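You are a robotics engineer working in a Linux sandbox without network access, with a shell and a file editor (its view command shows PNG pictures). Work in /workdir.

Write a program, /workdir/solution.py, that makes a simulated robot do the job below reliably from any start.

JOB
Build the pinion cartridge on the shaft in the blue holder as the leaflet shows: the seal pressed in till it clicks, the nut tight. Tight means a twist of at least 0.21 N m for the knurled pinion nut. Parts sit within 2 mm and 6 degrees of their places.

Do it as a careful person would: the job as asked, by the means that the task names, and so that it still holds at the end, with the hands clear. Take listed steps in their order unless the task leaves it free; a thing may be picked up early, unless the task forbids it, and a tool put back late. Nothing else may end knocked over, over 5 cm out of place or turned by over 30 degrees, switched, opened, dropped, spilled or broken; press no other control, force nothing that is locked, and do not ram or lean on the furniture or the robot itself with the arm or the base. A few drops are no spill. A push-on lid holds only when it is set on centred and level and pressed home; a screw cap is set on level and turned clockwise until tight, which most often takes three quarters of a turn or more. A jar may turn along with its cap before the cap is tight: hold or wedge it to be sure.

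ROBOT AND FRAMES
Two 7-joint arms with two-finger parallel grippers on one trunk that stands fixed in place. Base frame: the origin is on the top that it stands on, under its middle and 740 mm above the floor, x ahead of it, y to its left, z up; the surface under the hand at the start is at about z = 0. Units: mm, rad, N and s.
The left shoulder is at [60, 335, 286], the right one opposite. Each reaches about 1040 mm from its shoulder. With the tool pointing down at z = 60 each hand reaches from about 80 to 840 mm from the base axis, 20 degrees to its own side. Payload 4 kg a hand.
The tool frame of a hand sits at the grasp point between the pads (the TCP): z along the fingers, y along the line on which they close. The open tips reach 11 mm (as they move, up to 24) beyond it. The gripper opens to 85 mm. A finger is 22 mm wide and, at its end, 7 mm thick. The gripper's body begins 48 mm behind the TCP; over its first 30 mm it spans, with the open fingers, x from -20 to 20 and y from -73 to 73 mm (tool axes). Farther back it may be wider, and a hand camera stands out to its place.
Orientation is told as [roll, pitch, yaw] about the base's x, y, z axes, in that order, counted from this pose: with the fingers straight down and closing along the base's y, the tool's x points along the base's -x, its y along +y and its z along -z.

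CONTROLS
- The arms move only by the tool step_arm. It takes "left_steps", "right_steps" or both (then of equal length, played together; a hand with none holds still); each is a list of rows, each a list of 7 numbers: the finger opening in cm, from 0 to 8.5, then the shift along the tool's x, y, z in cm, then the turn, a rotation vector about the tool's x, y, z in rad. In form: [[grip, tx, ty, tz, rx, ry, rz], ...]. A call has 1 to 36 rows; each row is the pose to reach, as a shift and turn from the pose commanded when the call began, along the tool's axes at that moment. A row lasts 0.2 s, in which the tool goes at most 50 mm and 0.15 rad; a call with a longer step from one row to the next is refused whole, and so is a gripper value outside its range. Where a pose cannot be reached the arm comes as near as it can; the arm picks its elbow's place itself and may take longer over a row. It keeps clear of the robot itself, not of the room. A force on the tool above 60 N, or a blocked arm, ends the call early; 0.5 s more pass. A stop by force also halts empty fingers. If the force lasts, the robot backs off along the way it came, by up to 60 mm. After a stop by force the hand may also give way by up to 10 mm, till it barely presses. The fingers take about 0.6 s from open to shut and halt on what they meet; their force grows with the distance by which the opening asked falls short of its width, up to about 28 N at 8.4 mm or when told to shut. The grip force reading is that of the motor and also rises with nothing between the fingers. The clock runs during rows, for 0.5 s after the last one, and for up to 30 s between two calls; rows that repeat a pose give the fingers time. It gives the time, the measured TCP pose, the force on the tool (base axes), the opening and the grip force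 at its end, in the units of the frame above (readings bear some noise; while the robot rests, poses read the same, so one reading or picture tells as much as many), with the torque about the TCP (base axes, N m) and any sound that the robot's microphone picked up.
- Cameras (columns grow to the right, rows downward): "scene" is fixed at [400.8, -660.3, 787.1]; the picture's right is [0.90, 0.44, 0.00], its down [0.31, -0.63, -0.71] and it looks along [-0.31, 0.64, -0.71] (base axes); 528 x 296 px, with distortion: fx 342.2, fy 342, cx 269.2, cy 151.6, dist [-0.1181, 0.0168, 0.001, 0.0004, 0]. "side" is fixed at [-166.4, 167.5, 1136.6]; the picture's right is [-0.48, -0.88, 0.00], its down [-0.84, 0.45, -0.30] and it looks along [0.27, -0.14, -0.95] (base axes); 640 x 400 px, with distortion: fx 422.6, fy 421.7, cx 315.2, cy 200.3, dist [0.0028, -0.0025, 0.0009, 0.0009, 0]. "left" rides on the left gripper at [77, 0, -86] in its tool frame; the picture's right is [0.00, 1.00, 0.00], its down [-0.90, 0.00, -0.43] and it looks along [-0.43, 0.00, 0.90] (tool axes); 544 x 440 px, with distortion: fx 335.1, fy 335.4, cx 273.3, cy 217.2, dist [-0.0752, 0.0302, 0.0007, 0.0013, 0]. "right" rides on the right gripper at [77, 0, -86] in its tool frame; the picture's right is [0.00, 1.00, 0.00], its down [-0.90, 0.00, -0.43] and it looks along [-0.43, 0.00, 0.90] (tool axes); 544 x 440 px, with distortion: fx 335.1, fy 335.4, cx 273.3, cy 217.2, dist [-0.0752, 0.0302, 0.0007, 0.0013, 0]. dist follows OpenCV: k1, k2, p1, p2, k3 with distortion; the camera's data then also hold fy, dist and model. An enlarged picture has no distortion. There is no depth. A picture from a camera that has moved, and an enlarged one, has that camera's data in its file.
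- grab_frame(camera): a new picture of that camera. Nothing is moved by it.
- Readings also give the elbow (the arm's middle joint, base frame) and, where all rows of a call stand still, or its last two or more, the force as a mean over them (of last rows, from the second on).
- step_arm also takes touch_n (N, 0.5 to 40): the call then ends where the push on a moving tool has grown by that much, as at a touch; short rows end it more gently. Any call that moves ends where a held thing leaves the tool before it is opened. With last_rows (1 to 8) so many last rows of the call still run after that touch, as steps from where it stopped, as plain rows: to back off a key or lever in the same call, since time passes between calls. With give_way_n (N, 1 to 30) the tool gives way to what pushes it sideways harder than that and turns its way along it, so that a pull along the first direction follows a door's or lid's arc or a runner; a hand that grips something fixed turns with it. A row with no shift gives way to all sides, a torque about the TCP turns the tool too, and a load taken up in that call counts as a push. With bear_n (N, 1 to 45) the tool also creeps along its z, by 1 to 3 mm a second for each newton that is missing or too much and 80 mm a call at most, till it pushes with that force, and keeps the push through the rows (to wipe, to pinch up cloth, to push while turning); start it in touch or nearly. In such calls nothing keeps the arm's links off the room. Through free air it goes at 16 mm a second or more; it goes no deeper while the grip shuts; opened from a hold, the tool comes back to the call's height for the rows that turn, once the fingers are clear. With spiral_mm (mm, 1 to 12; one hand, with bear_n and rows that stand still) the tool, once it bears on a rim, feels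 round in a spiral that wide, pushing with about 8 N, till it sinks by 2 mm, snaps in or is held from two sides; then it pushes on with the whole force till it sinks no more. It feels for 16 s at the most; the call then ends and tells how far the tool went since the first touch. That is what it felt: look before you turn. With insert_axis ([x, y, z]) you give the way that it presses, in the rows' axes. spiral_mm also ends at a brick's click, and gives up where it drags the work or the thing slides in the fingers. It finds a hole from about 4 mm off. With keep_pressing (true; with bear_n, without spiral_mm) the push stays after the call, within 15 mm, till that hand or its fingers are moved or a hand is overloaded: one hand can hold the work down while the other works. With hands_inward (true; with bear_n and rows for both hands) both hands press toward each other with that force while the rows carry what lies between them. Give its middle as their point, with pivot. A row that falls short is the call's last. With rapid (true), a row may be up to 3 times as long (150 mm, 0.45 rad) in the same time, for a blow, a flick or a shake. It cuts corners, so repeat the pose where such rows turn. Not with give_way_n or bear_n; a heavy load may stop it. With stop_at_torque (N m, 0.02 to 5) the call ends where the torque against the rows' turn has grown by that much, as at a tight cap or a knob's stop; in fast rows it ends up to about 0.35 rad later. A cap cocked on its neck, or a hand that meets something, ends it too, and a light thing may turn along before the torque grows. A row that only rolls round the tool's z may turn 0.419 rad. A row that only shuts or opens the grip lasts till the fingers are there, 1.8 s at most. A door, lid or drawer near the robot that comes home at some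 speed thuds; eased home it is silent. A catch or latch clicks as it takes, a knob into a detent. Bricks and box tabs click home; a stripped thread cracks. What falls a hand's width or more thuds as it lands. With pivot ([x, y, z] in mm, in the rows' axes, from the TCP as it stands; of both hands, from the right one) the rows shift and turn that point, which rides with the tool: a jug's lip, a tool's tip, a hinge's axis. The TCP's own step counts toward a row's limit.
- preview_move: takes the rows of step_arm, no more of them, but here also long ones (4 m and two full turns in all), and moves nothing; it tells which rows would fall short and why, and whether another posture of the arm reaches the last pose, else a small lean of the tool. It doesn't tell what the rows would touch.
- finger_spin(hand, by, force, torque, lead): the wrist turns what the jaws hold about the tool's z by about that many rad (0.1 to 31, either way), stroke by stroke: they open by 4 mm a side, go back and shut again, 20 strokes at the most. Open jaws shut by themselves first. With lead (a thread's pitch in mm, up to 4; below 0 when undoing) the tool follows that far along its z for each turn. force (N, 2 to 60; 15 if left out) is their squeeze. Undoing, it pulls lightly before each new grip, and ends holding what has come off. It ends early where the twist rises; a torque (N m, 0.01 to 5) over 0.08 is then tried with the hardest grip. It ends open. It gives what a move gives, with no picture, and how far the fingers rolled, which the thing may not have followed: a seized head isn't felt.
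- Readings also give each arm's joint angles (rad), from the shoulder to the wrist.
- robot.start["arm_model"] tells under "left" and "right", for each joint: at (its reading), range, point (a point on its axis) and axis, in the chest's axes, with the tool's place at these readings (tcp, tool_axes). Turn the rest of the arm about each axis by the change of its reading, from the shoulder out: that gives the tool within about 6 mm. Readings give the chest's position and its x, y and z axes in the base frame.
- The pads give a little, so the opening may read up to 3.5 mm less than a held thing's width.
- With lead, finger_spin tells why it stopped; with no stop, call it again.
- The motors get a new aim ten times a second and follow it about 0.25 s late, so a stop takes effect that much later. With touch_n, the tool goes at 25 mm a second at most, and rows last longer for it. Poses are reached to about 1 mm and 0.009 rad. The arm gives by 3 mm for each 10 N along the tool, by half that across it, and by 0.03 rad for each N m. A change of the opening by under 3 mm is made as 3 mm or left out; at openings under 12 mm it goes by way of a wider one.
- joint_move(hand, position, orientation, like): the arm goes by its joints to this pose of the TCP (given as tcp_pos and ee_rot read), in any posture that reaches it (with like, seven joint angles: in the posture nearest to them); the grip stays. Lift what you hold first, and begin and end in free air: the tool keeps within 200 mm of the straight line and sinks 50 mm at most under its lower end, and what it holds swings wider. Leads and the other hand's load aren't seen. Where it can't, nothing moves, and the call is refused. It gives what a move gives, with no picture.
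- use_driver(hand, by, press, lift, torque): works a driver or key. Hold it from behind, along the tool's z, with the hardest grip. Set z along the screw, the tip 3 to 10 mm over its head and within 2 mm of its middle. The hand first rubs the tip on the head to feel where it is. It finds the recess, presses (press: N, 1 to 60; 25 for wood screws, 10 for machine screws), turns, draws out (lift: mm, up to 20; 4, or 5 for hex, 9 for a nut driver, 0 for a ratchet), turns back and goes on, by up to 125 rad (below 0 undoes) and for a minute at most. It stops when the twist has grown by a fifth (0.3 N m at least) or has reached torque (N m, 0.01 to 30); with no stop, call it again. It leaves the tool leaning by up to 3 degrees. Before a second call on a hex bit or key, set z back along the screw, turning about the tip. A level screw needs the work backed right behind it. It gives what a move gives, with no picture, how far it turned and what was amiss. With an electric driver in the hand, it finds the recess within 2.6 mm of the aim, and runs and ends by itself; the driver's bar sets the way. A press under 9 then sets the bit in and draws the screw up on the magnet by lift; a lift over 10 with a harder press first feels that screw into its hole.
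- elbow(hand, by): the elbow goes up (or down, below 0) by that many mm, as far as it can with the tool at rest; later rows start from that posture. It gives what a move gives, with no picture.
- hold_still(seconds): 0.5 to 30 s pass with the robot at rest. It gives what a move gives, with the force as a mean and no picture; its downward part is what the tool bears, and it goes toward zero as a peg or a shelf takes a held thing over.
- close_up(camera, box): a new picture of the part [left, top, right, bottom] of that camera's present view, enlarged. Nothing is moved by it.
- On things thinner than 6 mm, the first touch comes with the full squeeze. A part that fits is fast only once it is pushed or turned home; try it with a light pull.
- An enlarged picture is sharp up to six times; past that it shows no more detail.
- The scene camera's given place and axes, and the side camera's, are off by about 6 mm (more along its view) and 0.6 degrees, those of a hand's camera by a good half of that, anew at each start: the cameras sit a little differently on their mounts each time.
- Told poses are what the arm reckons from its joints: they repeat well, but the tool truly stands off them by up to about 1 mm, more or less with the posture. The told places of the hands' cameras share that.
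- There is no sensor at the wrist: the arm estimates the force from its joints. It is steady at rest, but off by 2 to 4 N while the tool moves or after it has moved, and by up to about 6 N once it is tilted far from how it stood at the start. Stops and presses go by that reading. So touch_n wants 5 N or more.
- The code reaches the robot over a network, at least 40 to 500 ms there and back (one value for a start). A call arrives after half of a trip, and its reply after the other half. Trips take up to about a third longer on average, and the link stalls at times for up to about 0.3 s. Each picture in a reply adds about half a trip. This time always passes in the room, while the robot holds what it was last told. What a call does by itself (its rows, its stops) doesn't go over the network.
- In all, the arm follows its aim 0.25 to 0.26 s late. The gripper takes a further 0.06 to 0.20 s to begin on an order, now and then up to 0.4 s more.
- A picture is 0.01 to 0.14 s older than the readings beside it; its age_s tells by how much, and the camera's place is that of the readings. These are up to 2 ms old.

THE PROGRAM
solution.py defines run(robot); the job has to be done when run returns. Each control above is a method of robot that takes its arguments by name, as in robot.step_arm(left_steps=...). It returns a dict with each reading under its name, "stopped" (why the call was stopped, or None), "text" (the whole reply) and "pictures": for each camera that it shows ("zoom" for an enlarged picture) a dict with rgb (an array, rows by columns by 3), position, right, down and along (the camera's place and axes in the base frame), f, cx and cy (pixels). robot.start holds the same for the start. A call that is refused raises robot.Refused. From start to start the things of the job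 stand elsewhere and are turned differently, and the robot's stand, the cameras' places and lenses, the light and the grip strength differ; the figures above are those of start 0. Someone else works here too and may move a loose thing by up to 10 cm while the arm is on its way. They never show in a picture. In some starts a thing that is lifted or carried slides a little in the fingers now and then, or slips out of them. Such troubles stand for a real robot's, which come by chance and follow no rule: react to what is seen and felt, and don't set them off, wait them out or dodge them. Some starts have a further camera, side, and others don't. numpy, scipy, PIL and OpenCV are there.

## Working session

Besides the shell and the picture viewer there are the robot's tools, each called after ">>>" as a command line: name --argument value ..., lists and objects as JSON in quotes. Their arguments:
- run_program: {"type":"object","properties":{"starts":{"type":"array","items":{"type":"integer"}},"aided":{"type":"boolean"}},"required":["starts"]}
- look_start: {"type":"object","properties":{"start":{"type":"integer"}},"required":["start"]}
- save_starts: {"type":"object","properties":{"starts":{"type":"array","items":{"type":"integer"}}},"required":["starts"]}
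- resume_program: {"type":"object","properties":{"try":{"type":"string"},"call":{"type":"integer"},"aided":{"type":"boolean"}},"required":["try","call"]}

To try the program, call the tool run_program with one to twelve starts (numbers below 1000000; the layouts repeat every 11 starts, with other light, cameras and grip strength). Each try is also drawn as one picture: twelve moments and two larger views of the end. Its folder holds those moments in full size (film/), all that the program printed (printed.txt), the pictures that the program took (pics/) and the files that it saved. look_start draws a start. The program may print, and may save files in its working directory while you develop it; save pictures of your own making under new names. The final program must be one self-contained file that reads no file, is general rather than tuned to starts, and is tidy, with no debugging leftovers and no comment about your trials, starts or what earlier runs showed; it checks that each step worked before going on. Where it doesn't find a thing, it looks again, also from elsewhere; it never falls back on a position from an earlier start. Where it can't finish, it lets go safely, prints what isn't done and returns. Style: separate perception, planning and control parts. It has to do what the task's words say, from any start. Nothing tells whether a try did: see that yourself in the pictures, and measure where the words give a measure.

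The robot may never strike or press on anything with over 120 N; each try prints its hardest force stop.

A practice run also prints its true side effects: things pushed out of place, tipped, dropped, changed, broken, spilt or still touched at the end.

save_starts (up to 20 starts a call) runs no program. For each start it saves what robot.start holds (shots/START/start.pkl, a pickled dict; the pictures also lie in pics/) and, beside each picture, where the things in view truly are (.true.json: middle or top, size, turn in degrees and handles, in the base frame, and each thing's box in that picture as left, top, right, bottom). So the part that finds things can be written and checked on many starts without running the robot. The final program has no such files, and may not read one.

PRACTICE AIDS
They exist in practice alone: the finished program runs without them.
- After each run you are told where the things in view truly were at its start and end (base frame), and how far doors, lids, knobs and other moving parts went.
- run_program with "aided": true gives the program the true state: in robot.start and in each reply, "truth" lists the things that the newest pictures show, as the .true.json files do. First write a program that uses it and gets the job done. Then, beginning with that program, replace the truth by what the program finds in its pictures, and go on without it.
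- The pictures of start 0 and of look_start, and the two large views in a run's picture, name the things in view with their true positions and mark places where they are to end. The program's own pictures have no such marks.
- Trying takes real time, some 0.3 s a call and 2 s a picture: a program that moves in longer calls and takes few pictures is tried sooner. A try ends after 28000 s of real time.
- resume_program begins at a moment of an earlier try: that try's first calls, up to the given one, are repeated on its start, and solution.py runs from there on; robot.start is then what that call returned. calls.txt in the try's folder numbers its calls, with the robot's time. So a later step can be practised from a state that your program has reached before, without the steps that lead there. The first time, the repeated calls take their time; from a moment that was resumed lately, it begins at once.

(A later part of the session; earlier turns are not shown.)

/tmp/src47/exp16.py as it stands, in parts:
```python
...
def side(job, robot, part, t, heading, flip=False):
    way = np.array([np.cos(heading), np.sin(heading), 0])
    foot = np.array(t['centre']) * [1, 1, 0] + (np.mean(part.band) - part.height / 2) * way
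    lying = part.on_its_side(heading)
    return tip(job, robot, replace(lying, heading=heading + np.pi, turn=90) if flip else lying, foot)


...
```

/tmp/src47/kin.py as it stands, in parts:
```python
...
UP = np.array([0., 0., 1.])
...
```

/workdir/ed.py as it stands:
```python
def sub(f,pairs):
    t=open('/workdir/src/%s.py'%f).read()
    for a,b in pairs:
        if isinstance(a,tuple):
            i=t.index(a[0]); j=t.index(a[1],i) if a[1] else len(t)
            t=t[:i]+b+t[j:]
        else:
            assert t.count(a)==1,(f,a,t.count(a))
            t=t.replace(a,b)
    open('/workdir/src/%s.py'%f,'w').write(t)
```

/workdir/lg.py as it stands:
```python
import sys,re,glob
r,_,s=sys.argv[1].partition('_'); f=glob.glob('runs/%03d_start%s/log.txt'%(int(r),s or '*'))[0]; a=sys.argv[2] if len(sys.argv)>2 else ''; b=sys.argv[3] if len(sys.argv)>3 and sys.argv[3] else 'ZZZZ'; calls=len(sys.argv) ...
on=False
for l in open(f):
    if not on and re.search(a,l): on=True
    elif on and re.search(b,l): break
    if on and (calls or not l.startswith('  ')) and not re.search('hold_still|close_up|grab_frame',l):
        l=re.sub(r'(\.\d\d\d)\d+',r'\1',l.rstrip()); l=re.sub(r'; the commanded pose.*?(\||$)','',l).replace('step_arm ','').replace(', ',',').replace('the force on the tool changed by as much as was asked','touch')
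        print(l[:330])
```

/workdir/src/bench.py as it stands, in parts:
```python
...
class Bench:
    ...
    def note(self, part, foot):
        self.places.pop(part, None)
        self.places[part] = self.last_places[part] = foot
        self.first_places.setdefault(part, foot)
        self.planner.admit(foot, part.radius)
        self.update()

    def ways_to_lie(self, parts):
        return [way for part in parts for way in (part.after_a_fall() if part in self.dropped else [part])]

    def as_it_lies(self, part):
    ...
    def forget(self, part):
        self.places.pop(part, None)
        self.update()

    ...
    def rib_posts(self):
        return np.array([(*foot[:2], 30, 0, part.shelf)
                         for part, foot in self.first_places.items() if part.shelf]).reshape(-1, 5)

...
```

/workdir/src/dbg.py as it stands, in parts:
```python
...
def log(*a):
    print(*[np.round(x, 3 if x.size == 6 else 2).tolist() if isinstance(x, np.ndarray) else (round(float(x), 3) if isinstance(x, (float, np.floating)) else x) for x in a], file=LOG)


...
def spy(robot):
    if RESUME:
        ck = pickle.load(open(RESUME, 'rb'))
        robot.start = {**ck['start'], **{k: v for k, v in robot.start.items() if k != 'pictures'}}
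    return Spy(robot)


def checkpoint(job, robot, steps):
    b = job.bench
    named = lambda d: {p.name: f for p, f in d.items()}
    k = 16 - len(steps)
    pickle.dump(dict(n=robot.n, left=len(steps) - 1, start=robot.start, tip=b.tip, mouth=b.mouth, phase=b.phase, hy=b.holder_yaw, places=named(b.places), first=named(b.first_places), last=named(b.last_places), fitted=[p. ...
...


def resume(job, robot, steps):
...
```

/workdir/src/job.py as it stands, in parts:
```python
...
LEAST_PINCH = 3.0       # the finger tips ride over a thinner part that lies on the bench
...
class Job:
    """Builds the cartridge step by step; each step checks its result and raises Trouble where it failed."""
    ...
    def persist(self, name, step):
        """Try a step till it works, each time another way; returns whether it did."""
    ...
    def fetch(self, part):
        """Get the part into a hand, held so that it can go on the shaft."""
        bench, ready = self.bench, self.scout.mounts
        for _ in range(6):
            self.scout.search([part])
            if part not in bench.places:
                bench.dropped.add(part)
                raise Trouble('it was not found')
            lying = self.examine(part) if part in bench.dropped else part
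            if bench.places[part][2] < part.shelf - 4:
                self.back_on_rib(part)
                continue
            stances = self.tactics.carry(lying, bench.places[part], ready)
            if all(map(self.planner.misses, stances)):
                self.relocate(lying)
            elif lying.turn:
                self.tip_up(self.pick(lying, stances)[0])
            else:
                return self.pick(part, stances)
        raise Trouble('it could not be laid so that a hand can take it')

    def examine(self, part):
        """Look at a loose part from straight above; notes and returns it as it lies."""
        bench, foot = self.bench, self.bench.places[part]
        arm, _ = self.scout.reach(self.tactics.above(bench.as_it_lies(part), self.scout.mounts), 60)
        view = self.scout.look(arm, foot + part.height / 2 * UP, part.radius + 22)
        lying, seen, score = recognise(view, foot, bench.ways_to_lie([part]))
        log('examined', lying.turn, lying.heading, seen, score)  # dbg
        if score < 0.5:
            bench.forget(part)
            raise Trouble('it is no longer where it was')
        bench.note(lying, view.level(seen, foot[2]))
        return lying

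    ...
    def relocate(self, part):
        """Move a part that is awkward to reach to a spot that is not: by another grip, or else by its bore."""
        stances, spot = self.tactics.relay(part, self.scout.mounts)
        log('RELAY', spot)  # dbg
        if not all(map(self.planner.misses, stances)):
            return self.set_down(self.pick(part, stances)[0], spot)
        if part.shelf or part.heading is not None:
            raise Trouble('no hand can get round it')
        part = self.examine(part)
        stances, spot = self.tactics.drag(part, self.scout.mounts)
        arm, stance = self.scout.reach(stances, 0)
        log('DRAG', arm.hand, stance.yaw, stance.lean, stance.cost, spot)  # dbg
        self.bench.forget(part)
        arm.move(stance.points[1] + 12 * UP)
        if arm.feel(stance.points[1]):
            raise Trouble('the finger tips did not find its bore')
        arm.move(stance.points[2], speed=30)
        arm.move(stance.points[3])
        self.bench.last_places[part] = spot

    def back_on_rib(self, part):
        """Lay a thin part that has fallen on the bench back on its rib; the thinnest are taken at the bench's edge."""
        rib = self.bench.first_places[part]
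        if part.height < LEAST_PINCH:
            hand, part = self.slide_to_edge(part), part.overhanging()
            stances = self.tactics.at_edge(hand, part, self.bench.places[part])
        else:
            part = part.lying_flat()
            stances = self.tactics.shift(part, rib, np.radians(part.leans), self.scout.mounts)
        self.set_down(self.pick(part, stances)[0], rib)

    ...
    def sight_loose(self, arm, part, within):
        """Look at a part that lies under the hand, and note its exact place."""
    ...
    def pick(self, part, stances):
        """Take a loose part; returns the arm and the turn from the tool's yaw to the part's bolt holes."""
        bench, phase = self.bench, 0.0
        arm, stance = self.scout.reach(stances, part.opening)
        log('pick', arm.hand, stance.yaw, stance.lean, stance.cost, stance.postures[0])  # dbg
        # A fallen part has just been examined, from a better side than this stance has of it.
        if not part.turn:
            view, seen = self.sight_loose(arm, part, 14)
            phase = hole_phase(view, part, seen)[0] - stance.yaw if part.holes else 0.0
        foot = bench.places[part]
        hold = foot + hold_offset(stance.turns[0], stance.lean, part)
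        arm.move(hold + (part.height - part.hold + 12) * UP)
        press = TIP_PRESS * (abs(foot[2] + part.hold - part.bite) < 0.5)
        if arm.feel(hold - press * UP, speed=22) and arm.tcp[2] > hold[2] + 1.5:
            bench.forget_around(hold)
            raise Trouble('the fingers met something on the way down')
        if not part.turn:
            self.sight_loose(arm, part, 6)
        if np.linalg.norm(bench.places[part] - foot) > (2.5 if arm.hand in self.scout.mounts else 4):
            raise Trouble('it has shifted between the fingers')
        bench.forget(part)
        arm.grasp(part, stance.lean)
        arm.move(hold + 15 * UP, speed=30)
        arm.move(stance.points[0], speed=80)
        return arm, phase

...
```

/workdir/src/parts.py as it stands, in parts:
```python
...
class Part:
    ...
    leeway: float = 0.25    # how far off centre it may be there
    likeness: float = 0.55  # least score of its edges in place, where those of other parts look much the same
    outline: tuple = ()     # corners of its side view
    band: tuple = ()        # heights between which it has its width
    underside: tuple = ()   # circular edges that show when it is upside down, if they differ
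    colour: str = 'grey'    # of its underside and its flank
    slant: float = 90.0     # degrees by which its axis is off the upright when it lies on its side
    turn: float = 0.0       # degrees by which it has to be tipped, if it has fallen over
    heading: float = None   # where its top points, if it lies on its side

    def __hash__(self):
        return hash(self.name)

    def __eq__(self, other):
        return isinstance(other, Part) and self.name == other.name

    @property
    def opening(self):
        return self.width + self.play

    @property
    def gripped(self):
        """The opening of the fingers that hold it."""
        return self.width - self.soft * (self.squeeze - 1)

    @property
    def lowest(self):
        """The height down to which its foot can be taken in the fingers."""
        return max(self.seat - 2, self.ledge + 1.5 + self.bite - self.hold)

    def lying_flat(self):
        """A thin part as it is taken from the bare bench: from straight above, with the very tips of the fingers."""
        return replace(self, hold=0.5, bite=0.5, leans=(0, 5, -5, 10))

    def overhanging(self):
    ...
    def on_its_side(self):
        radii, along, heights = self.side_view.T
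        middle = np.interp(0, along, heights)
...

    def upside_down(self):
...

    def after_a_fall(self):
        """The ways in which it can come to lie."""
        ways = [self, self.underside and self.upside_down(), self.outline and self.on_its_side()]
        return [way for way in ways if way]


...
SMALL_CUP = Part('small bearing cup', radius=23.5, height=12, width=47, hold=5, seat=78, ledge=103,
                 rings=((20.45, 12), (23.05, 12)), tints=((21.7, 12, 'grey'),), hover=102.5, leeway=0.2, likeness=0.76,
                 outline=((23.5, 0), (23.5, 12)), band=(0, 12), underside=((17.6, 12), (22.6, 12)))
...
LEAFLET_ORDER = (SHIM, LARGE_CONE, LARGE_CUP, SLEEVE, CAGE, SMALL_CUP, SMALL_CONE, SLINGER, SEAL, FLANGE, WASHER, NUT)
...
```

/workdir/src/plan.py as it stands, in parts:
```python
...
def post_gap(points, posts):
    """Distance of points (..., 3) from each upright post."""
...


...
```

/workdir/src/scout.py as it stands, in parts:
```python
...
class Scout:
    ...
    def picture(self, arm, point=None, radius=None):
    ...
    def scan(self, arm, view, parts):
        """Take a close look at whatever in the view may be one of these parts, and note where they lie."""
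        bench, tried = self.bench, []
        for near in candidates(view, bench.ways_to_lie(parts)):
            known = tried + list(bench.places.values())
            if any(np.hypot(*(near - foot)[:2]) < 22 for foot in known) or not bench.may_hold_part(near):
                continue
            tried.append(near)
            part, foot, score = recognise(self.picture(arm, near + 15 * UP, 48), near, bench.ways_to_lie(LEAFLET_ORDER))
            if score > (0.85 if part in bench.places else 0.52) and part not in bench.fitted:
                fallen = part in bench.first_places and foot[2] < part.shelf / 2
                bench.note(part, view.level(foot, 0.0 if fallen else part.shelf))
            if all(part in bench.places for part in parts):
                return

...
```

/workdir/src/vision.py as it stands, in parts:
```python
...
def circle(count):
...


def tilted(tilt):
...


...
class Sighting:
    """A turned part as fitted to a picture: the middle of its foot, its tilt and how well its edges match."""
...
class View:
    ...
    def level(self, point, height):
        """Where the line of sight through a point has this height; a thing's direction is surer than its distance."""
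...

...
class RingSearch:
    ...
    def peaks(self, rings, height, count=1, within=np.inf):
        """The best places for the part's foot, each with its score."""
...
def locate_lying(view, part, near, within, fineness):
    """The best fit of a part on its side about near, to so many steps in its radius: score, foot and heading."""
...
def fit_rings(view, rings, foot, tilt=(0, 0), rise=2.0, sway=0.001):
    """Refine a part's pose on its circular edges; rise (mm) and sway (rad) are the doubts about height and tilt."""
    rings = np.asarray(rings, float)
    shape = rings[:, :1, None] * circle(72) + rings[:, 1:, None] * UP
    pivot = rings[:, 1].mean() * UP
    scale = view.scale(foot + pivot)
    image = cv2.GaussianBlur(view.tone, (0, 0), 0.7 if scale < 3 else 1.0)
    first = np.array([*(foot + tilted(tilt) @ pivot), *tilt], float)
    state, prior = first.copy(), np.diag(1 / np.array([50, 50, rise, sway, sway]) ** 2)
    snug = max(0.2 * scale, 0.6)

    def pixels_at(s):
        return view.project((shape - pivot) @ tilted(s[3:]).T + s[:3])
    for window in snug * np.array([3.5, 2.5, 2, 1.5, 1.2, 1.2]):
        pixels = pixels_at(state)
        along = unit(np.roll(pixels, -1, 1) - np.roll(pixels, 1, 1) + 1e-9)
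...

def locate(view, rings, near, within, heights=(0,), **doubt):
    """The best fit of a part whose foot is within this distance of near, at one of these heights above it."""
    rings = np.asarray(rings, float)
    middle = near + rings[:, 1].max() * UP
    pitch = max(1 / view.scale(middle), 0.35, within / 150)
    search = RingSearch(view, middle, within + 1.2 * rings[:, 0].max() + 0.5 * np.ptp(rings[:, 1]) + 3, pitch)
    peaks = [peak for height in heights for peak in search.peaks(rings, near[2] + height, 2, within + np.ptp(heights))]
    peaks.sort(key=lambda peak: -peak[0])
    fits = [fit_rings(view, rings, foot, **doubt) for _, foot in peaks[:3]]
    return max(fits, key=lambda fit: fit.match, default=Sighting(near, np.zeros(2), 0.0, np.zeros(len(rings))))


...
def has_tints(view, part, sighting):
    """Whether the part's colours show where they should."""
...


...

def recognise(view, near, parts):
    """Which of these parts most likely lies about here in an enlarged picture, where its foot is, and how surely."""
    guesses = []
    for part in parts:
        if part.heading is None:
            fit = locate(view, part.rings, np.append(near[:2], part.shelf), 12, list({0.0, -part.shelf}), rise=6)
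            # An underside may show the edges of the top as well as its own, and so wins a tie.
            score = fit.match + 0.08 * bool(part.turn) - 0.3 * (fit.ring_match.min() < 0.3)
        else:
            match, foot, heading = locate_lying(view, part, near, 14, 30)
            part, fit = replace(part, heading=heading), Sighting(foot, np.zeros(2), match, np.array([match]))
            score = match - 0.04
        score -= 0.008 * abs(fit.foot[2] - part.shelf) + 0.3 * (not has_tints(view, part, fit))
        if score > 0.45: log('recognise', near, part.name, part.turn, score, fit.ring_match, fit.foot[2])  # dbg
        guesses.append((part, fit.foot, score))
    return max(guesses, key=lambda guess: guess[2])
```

```bash
cd /workdir && cat > e70.py <<'EOF'
from ed import sub
sub('parts',[
("""    heading: float = None   # where its top points, if it lies on its side
""","""    heading: float = None   # where its top points, if it lies on its side
    askew: bool = False     # whether one side of it rests on something else
"""),
("""    @property
    def gripped(self):""","""    @property
    def upright(self):
        return not (self.turn or self.askew)

    @property
    def gripped(self):"""),
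("""        ways = [self, self.underside and self.upside_down(), self.outline and self.on_its_side()]
        return [way for way in ways if way]
""","""        ways = [self, self.upside_down()] if self.underside else [self]
        return ways + [replace(way, askew=True) for way in ways] + ([self.on_its_side()] if self.outline else [])
"""),
])
sub('vision',[
("def locate(view, rings, near, within, heights=(0,), **doubt):","def locate(view, rings, near, within, heights=(0,), tilts=((0, 0),), **doubt):"),
("""    fits = [fit_rings(view, rings, foot, **doubt) for _, foot in peaks[:3]]
""","""    pivot = rings[:, 1].mean() * UP
    fits = [fit_rings(view, rings, foot + pivot - tilted(tilt) @ pivot, tilt, **doubt)
            for _, foot in peaks[:3] for tilt in tilts]
"""),
(("def recognise(view, near, parts):",""),'''def locate_askew(view, part, near, within):
    """The best fit of a part that is propped up on one side."""
    return locate(view, part.rings, np.append(near[:2], 6), within, tilts=0.28 * circle(6)[:, :2], rise=6, sway=0.15)


def recognise(view, near, parts):
    """Which of these parts most likely lies about here in an enlarged picture, where its foot is, and how surely."""
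    guesses = []
    for part in parts:
        if part.heading is not None:
            match, foot, heading = locate_lying(view, part, near, 14, 30)
            part, fit = replace(part, heading=heading), Sighting(foot, np.zeros(2), match, np.array([match]))
            score = match - 0.04
        else:
            fit = (locate_askew(view, part, near, 12) if part.askew else
                   locate(view, part.rings, np.append(near[:2], part.shelf), 12, list({0.0, -part.shelf}), rise=6))
            # An underside may show the edges of the top as well as its own, and so wins a tie.
            score = fit.match + 0.08 * bool(part.turn) - 0.3 * (fit.ring_match.min() < 0.3)
            score -= part.askew * (0.08 if np.linalg.norm(fit.tilt) > 0.1 else 0.4)
        score -= 0.008 * abs(fit.foot[2] - part.shelf) + 0.3 * (not has_tints(view, part, fit))
        if score > 0.45: log('recognise', near, part.name, part.turn, part.askew, score, fit.ring_match, fit.foot[2], fit.tilt)  # dbg
        guesses.append((part, fit.foot, score))
    return max(guesses, key=lambda guess: guess[2])
'''),
])
sub('bench',[
("""    def ways_to_lie(self, parts):
        return [way for part in parts for way in (part.after_a_fall() if part in self.dropped else [part])]
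""","""    def ways_to_lie(self, parts, near=None):
        \"\"\"The ways in which these parts may lie; on the ribs of the board, none stays on its side.\"\"\"
        ribbed = near is not None and (post_gap(near, self.rib_posts()) < 0.1).any()
        ways = [way for part in parts for way in (part.after_a_fall() if part in self.dropped else [part])]
        return [way for way in ways if way.heading is None or not ribbed]
"""),
])
sub('scout',[
("""            part, foot, score = recognise(self.picture(arm, near + 15 * UP, 48), near, bench.ways_to_lie(LEAFLET_ORDER))
""","""            ways = bench.ways_to_lie(LEAFLET_ORDER, near)
            part, foot, score = recognise(self.picture(arm, near + 15 * UP, 48), near, ways)
"""),
("bench.note(part, view.level(foot, 0.0 if fallen else part.shelf))","bench.note(part, view.level(foot, 6.0 if part.askew else 0.0 if fallen else part.shelf))"),
])
sub('job',[
("""                self.back_on_rib(part)
""","""                self.back_on_rib(lying)
"""),
("""            if all(map(self.planner.misses, stances)):
                self.relocate(lying)
""","""            if lying.askew or all(map(self.planner.misses, stances)):
                self.relocate(lying)
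"""),
("""        bench.note(lying, view.level(seen, foot[2]))
        return lying""","""        bench.note(lying, seen if lying.askew else view.level(seen, foot[2]))
        return lying"""),
('''"""Move a part that is awkward to reach to a spot that is not: by another grip, or else by its bore."""''','''"""Move a part that lies awkwardly to a better spot: by another grip, or else by its bore."""'''),
("""        if part.height < LEAST_PINCH:
""","""        if part.height < LEAST_PINCH and not part.askew:
"""),
("""        if not part.turn:
            view, seen = self.sight_loose(arm, part, 14)""","""        if part.upright:
            view, seen = self.sight_loose(arm, part, 14)"""),
("""        if not part.turn:
            self.sight_loose(arm, part, 6)""","""        if part.upright:
            self.sight_loose(arm, part, 6)"""),
])
EOF
python3 e70.py && grep -n "\.upright\|def upright" src/*.py | grep -v exp
```

```text
src/job.py:210:        if part.upright:
src/job.py:220:        if part.upright:
src/parts.py:48:    def upright(self):
src/tactics.py:33:    def upright(self, hand, part, foot, rises, yaws, leans, posts, twists=0):
src/tactics.py:60:                       for stance in self.upright(hand, part, foot, rises, square + RIB_YAWS, leans, posts)]
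src/tactics.py:64:            return self.upright(hand, part, foot, rises, FINE_YAWS, leans, posts)
src/tactics.py:66:        stances = self.upright(hand, part, foot, rises, part.heading + np.array([0, np.pi]), leans, posts)
src/tactics.py:74:        return self.upright(hand, part, self.bench.axis, rises, yaws, leans, posts, twists)
```

```bash
cd /workdir && cat > e71.py <<'EOF'
from ed import sub
sub('parts',[
("""    def upright(self):
        return not (self.turn or self.askew)
""","""    def fallen(self):
        return bool(self.turn) or self.askew
"""),
('''    def lying_flat(self):
        """A thin part as it is taken from the bare bench: from straight above, with the very tips of the fingers."""
        return replace(self, hold=0.5, bite=0.5, leans=(0, 5, -5, 10))
''','''    def pinched(self, height):
        """A thin part as it is taken at this height over the bench: from straight above, with the very finger tips."""
        return replace(self, hold=0.5 - min(height, 5), bite=0.5, leans=(0, 5, -5, 10))
'''),
])
sub('job',[
("""        if part.upright:
            view, seen""","""        if not part.fallen:
            view, seen"""),
("""        if part.upright:
            self.sight""","""        if not part.fallen:
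            self.sight"""),
("part = part.lying_flat()","part = part.pinched(self.bench.places[part][2])"),
("if bench.places[part][2] < part.shelf - 4:","if part.shelf and (lying.askew or bench.places[part][2] < part.shelf - 4):"),
])
EOF
python3 e71.py && python3 build.py && python3 lint.py; grep -n "def resume" -A28 src/dbg.py; python3 build.py dbg /workdir/runs/057_start159/ck_6.pk
```

```text
unused top run
unused function run
1999 lines
82:def resume(job, robot, steps):
83-    if not RESUME:
84-        return steps
85-    ck, b, pl = pickle.load(open(RESUME, 'rb')), job.bench, job.planner
86-    robot.n = ck['n']
87-    by = {p.name: p for p in LEAFLET_ORDER}
88-    b.tip, b.phase, b.holder_yaw = ck['tip'], ck['phase'], ck['hy']
89-    b.places, b.first_places, b.last_places = ({by[n]: f for n, f in ck[k].items()} for k in ('places', 'first', 'last'))
90-    b.mouth = ck.get('mouth', b.mouth)
91-    b.fitted = [by[n] for n in ck['fitted']]
92-    b.close_survey()
93-    job.scout.mounts, pl.room, pl.strip, pl.floor = ck['mounts'], ck['room'], ck['strip'], 0
94-    b.update()
95-    return steps[-ck['left']:]
96-
97-
98-def nut_truth(job):
99-    r = job.scout.robot
100-    if not r.truth:
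101-        return ''
102-    r.grab_frame(camera=min(job.arms.values(), key=lambda a: np.linalg.norm(a.tcp - job.bench.tip)).hand)
103-    return [r.truth[n][k] for n, k in ((NAMES[NUT], 'yaw'), (NAMES[NUT], 'foot_top_z'), ('pinion shaft', 'yaw'))]
```

```bash
cd /workdir && cat src/exp15.py; sed -n 1,81p src/dbg.py | head -90; grep -n "slipped" -B3 -A3 runs/057_start159/printed.txt | head -30
```

```text
def run(robot):
    robot = spy(robot)
    job = Job(robot)
    steps = resume(job, robot, list(job.steps()))
    for _ in range(2):
        if job.persist(*steps[0]):
            checkpoint(job, robot, steps)
        del steps[0]
import pickle
import time
import re
import os
import sys
import traceback
from control import *
LOG = open('log.txt', 'a', buffering=1)
RESUME = None
NAMES = dict(zip(LEAFLET_ORDER, ['brass depth shim', 'large bearing cone', 'large bearing cup', 'black spacer sleeve', 'red bearing cage', 'small bearing cup', 'small bearing cone', 'black oil slinger', 'green oil seal', 'splined drive flange', 'pinion washer', 'knurled pinion nut']))


def log(*a):
    print(*[np.round(x, 3 if x.size == 6 else 2).tolist() if isinstance(x, np.ndarray) else (round(float(x), 3) if isinstance(x, (float, np.floating)) else x) for x in a], file=LOG)


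def caller_tag():
    f, names, part = sys._getframe(2), [], None
    while f:
        if f.f_code.co_name not in ('picture', 'look'):
            names.append(f.f_code.co_name)
        if part is None and f.f_code.co_name != 'scan' and isinstance(f.f_locals.get('part'), Part):
            part = f.f_locals['part']
        f = f.f_back
    return names[0] + (' ' + part.name if part else '')


class Spy:
    """Logs every call."""
    def __init__(self, robot):
        self.r, self.start, self.Refused, self.truth, self.n, self.last = robot, robot.start, robot.Refused, {}, 0, robot.start
        self.note(robot.start)

    def note(self, r):
        for t in r.get('truth') or []:
            self.truth[t['name']] = t

    def __getattr__(self, name):
        def f(**k):
            self.n += 1
            try:
                r = getattr(self.r, name)(**k)
            except self.Refused as e:
                log(self.n, name, 'REFUSED', e)
                raise
            self.note(r)
            if 'left_tcp_pos' in r:
                self.last = r
                h = k.get('hand') or ('left' if 'left_steps' in k else 'right')
                o = {a: b for a, b in k.items() if not a.endswith('_steps') and a not in ('hand', 'position', 'orientation', 'like')}
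                snd = [l for l in r['text'].split('\n') if not re.match(r'(left|right|time_s|chest|truth)', l)]
                log('  ', self.n, name, h, o or '', 't', r['time_s'], r[h + '_tcp_pos'], r[h + '_ee_rot'], 'F', r[h + '_ft_force'], 'w', r[h + '_gripper_width'], r[h + '_grip_force'], ' | '.join(snd)[:400])
            else:
                tag = caller_tag()
                for cam, p in r.get('pictures', {}).items():
                    p = dict(p, tag=tag, camera=k['camera'], truth=r.get('truth'), reading={a: b for a, b in self.last.items() if a.startswith(('left', 'right', 'time'))})
                    p['rgb'] = None
                    pickle.dump(p, open(f'v{self.n:03d}.pkl', 'wb'))
                    t = [t for t in r.get('truth') or [] for q, n in NAMES.items() if n == t['name'] and tag.endswith(' ' + q.name)]
                    log('  ', self.n, name, k, tag)
                    if t:
                        log('    truth', self.n, [t[0][a] for a in ('centre', 'yaw', 'tilt', 'foot_top_z')])
            return r
        return f


def spy(robot):
    if RESUME:
        ck = pickle.load(open(RESUME, 'rb'))
        robot.start = {**ck['start'], **{k: v for k, v in robot.start.items() if k != 'pictures'}}
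    return Spy(robot)


def checkpoint(job, robot, steps):
    b = job.bench
    named = lambda d: {p.name: f for p, f in d.items()}
    k = 16 - len(steps)
    pickle.dump(dict(n=robot.n, left=len(steps) - 1, start=robot.start, tip=b.tip, mouth=b.mouth, phase=b.phase, hy=b.holder_yaw, places=named(b.places), first=named(b.first_places), last=named(b.last_places), fitted=[p.name for p in b.fitted], mounts=job.scout.mounts, room=job.planner.room, strip=job.planner.strip), open(f'ck_{k}.pk', 'wb'))
    log('===== DONE', steps[0][0], 'ck', k, 'call', robot.n, 't', robot.last['time_s'], 'cpu', round(time.process_time()))


1:Trying to fit the small bearing cup: the small bearing cup slipped out of the fingers.
2-Trying to fit the small bearing cup: it is no longer where it was.
3-Trying to fit the small bearing cup: it is no longer where it was.
4-Trying to fit the small bearing cup: it is no longer where it was.
```

```bash
cd /workdir && cat > src/exp23.py <<'EOF'
def run(robot):
    robot = spy(robot)
    job = Job(robot)
    steps = resume(job, robot, list(job.steps()))
    job.bench.forget(SMALL_CUP)
    job.bench.dropped.add(SMALL_CUP)
    job.bench.last_places[SMALL_CUP] = np.array([200., 130, 100])
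    for _ in range(4):
        if job.persist(*steps[0]):
            checkpoint(job, robot, steps)
        del steps[0]
EOF
python3 build.py dbg /workdir/runs/057_start159/ck_6.pk exp23
```

```text
(no output)
```

>>> resume_program --try "057_start159" --call 217 --aided true

```text
start 159: the program ran to its end; ended at 638 s after 167 calls; force stops 0; side effects: none; picture: runs/058_start159/film.png
truly, at the start (base frame, mm): brass depth shim middle [246.0, -166.0, 16.0], turned 101.0 degrees; large bearing cone middle [261.0, 38.0, 8.0], turned 51.0 degrees; large bearing cup middle [21.0, -220.0, 7.0], turned 99.0 degrees; black spacer sleeve middle [185.0, -234.0, 11.0], turned 84.0 degrees; red bearing cage middle [-6.0, -107.0, 30.0], turned 86.0 degrees; small bearing cup middle [164.0, 153.0, 6.0], turned 103.0 degrees; small bearing cone middle [170.0, 279.0, 8.0], turned 115.0 degrees; black oil slinger middle [234.0, -106.0, 16.0], turned 101.0 degrees; splined drive flange middle [47.0, 208.0, 13.0], turned 121.0 degrees; pinion washer middle [224.0, -49.0, 17.0], turned 101.0 degrees; green oil seal middle [270.0, 138.0, 6.0], turned 110.0 degrees; knurled pinion nut middle [263.0, 318.0, 8.0], turned 83.0 degrees; shim board middle [234.0, -106.0, 8.0], turned 101.0 degrees
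truly, at the end (base frame, mm): brass depth shim middle [120.0, 30.0, 39.0], turned 71.0 degrees; large bearing cone middle [120.0, 30.0, 47.0], turned 16.0 degrees; large bearing cup middle [120.0, 30.0, 49.0], turned 83.0 degrees; black spacer sleeve middle [120.0, 30.0, 66.0], turned 59.0 degrees; red bearing cage middle [120.0, 29.0, 74.0], turned 149.0 degrees; small bearing cup middle [120.0, 29.0, 84.0], turned -80.0 degrees; small bearing cone middle [120.0, 30.0, 85.0], turned 147.0 degrees; black oil slinger middle [120.0, 30.0, 93.0], turned 87.0 degrees; splined drive flange middle [47.0, 208.0, 13.0], turned 121.0 degrees; pinion washer middle [224.0, -49.0, 17.0], turned 101.0 degrees; green oil seal middle [120.0, 29.0, 103.0], turned 132.0 degrees; knurled pinion nut middle [263.0, 318.0, 8.0], turned 83.0 degrees; pinion shaft middle [120.0, 30.0, 70.0], turned 90.0 degrees; shim board middle [234.0, -106.0, 8.0], turned 101.0 degrees; pinion leaflet middle [-216.0, -23.0, 133.0], turned 92.0 degrees; bolt bin middle [450.0, 755.0, 420.0], turned 0.0 degrees
```

```bash
cd /workdir && cat runs/058_start159/printed.txt; python3 lg.py 58_159 'survey' 'DONE' | head -60
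```

```text
survey left [216.16,204.3,373.01] None
recognise [251.3,101.25,0.0] small bearing cup 0.0 True 0.766 [0.959,0.839] 6.757 [0.28,-0.13]
recognise [252.74,104.97,6.0] small bearing cup 0.0 False 0.503 [0.560,0.469] 0.931 [-0.0,-0.0]
recognise [252.74,104.97,6.0] small bearing cup 0.0 True 0.839 [0.990,0.959] 6.949 [0.28,-0.13]
examined 0.0 None [252.84,105.28,6.95] 0.839
RELAY [220.44,80.5,0.0]
pick left 0.873 0.524 0.854 [0.33,0.52,0.0,2.29,-0.8,0.71,2.65]
recognise [220.44,80.5,0.0] small bearing cup 0.0 False 0.959 [0.949,0.970] 0.105 [-0.0,0.0]
recognise [220.44,80.5,0.0] small bearing cup 0.0 True 0.557 [0.949,0.970] 0.384 [-0.01,0.03]
examined 0.0 None [218.1,78.69,0.11] 0.959
pick left 0.349 0.524 0.14 [0.57,0.6,0.0,2.12,-0.56,0.84,2.69]
loose [217.88,78.8,0.43] 0.926 [0.920,0.939]
loose [217.9,78.7,0.57] 0.953 [0.949,0.949]
mount 0.262 0.026 [0.88,0.29,0.0,2.1,-0.55,1.06,2.35]
held [-0.45,-0.4,1.25] [-0.21,-0.34] 0.856 tip [120.41,30.46,132.05] 0.702
miss [0.51,-0.89,-0.0] 0.0
held [-0.37,-0.28,0.75] [-0.2,0.08] 0.946 tip [120.57,30.37,132.03] 0.879
miss [0.28,0.13,0.0] 0.0
held [-0.38,-0.29,0.68] [-0.24,0.02] 0.94 tip [120.49,30.32,132.02] 0.879
miss [-0.28,0.1,0.0] 0.0
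held [-0.5,-0.23,0.51] [-0.36,-0.06] 0.943 tip [120.5,30.32,132.03] 0.881
inspect small bearing cup tip [120.6,30.29,132.0] 29.75 0.356 [-0.1,-0.83,-0.0]
on shaft 0.954 [0.21,-0.9,-0.43]
```

```bash
cd /workdir && rm -rf old/src_058 && cp -r src old/src_058 && python3 build.py && python3 lint.py && cp solution.py old/solution_059.py && grep -c "log(\|dbg" solution.py
```

```text
unused top run
unused function run
1999 lines
0
```

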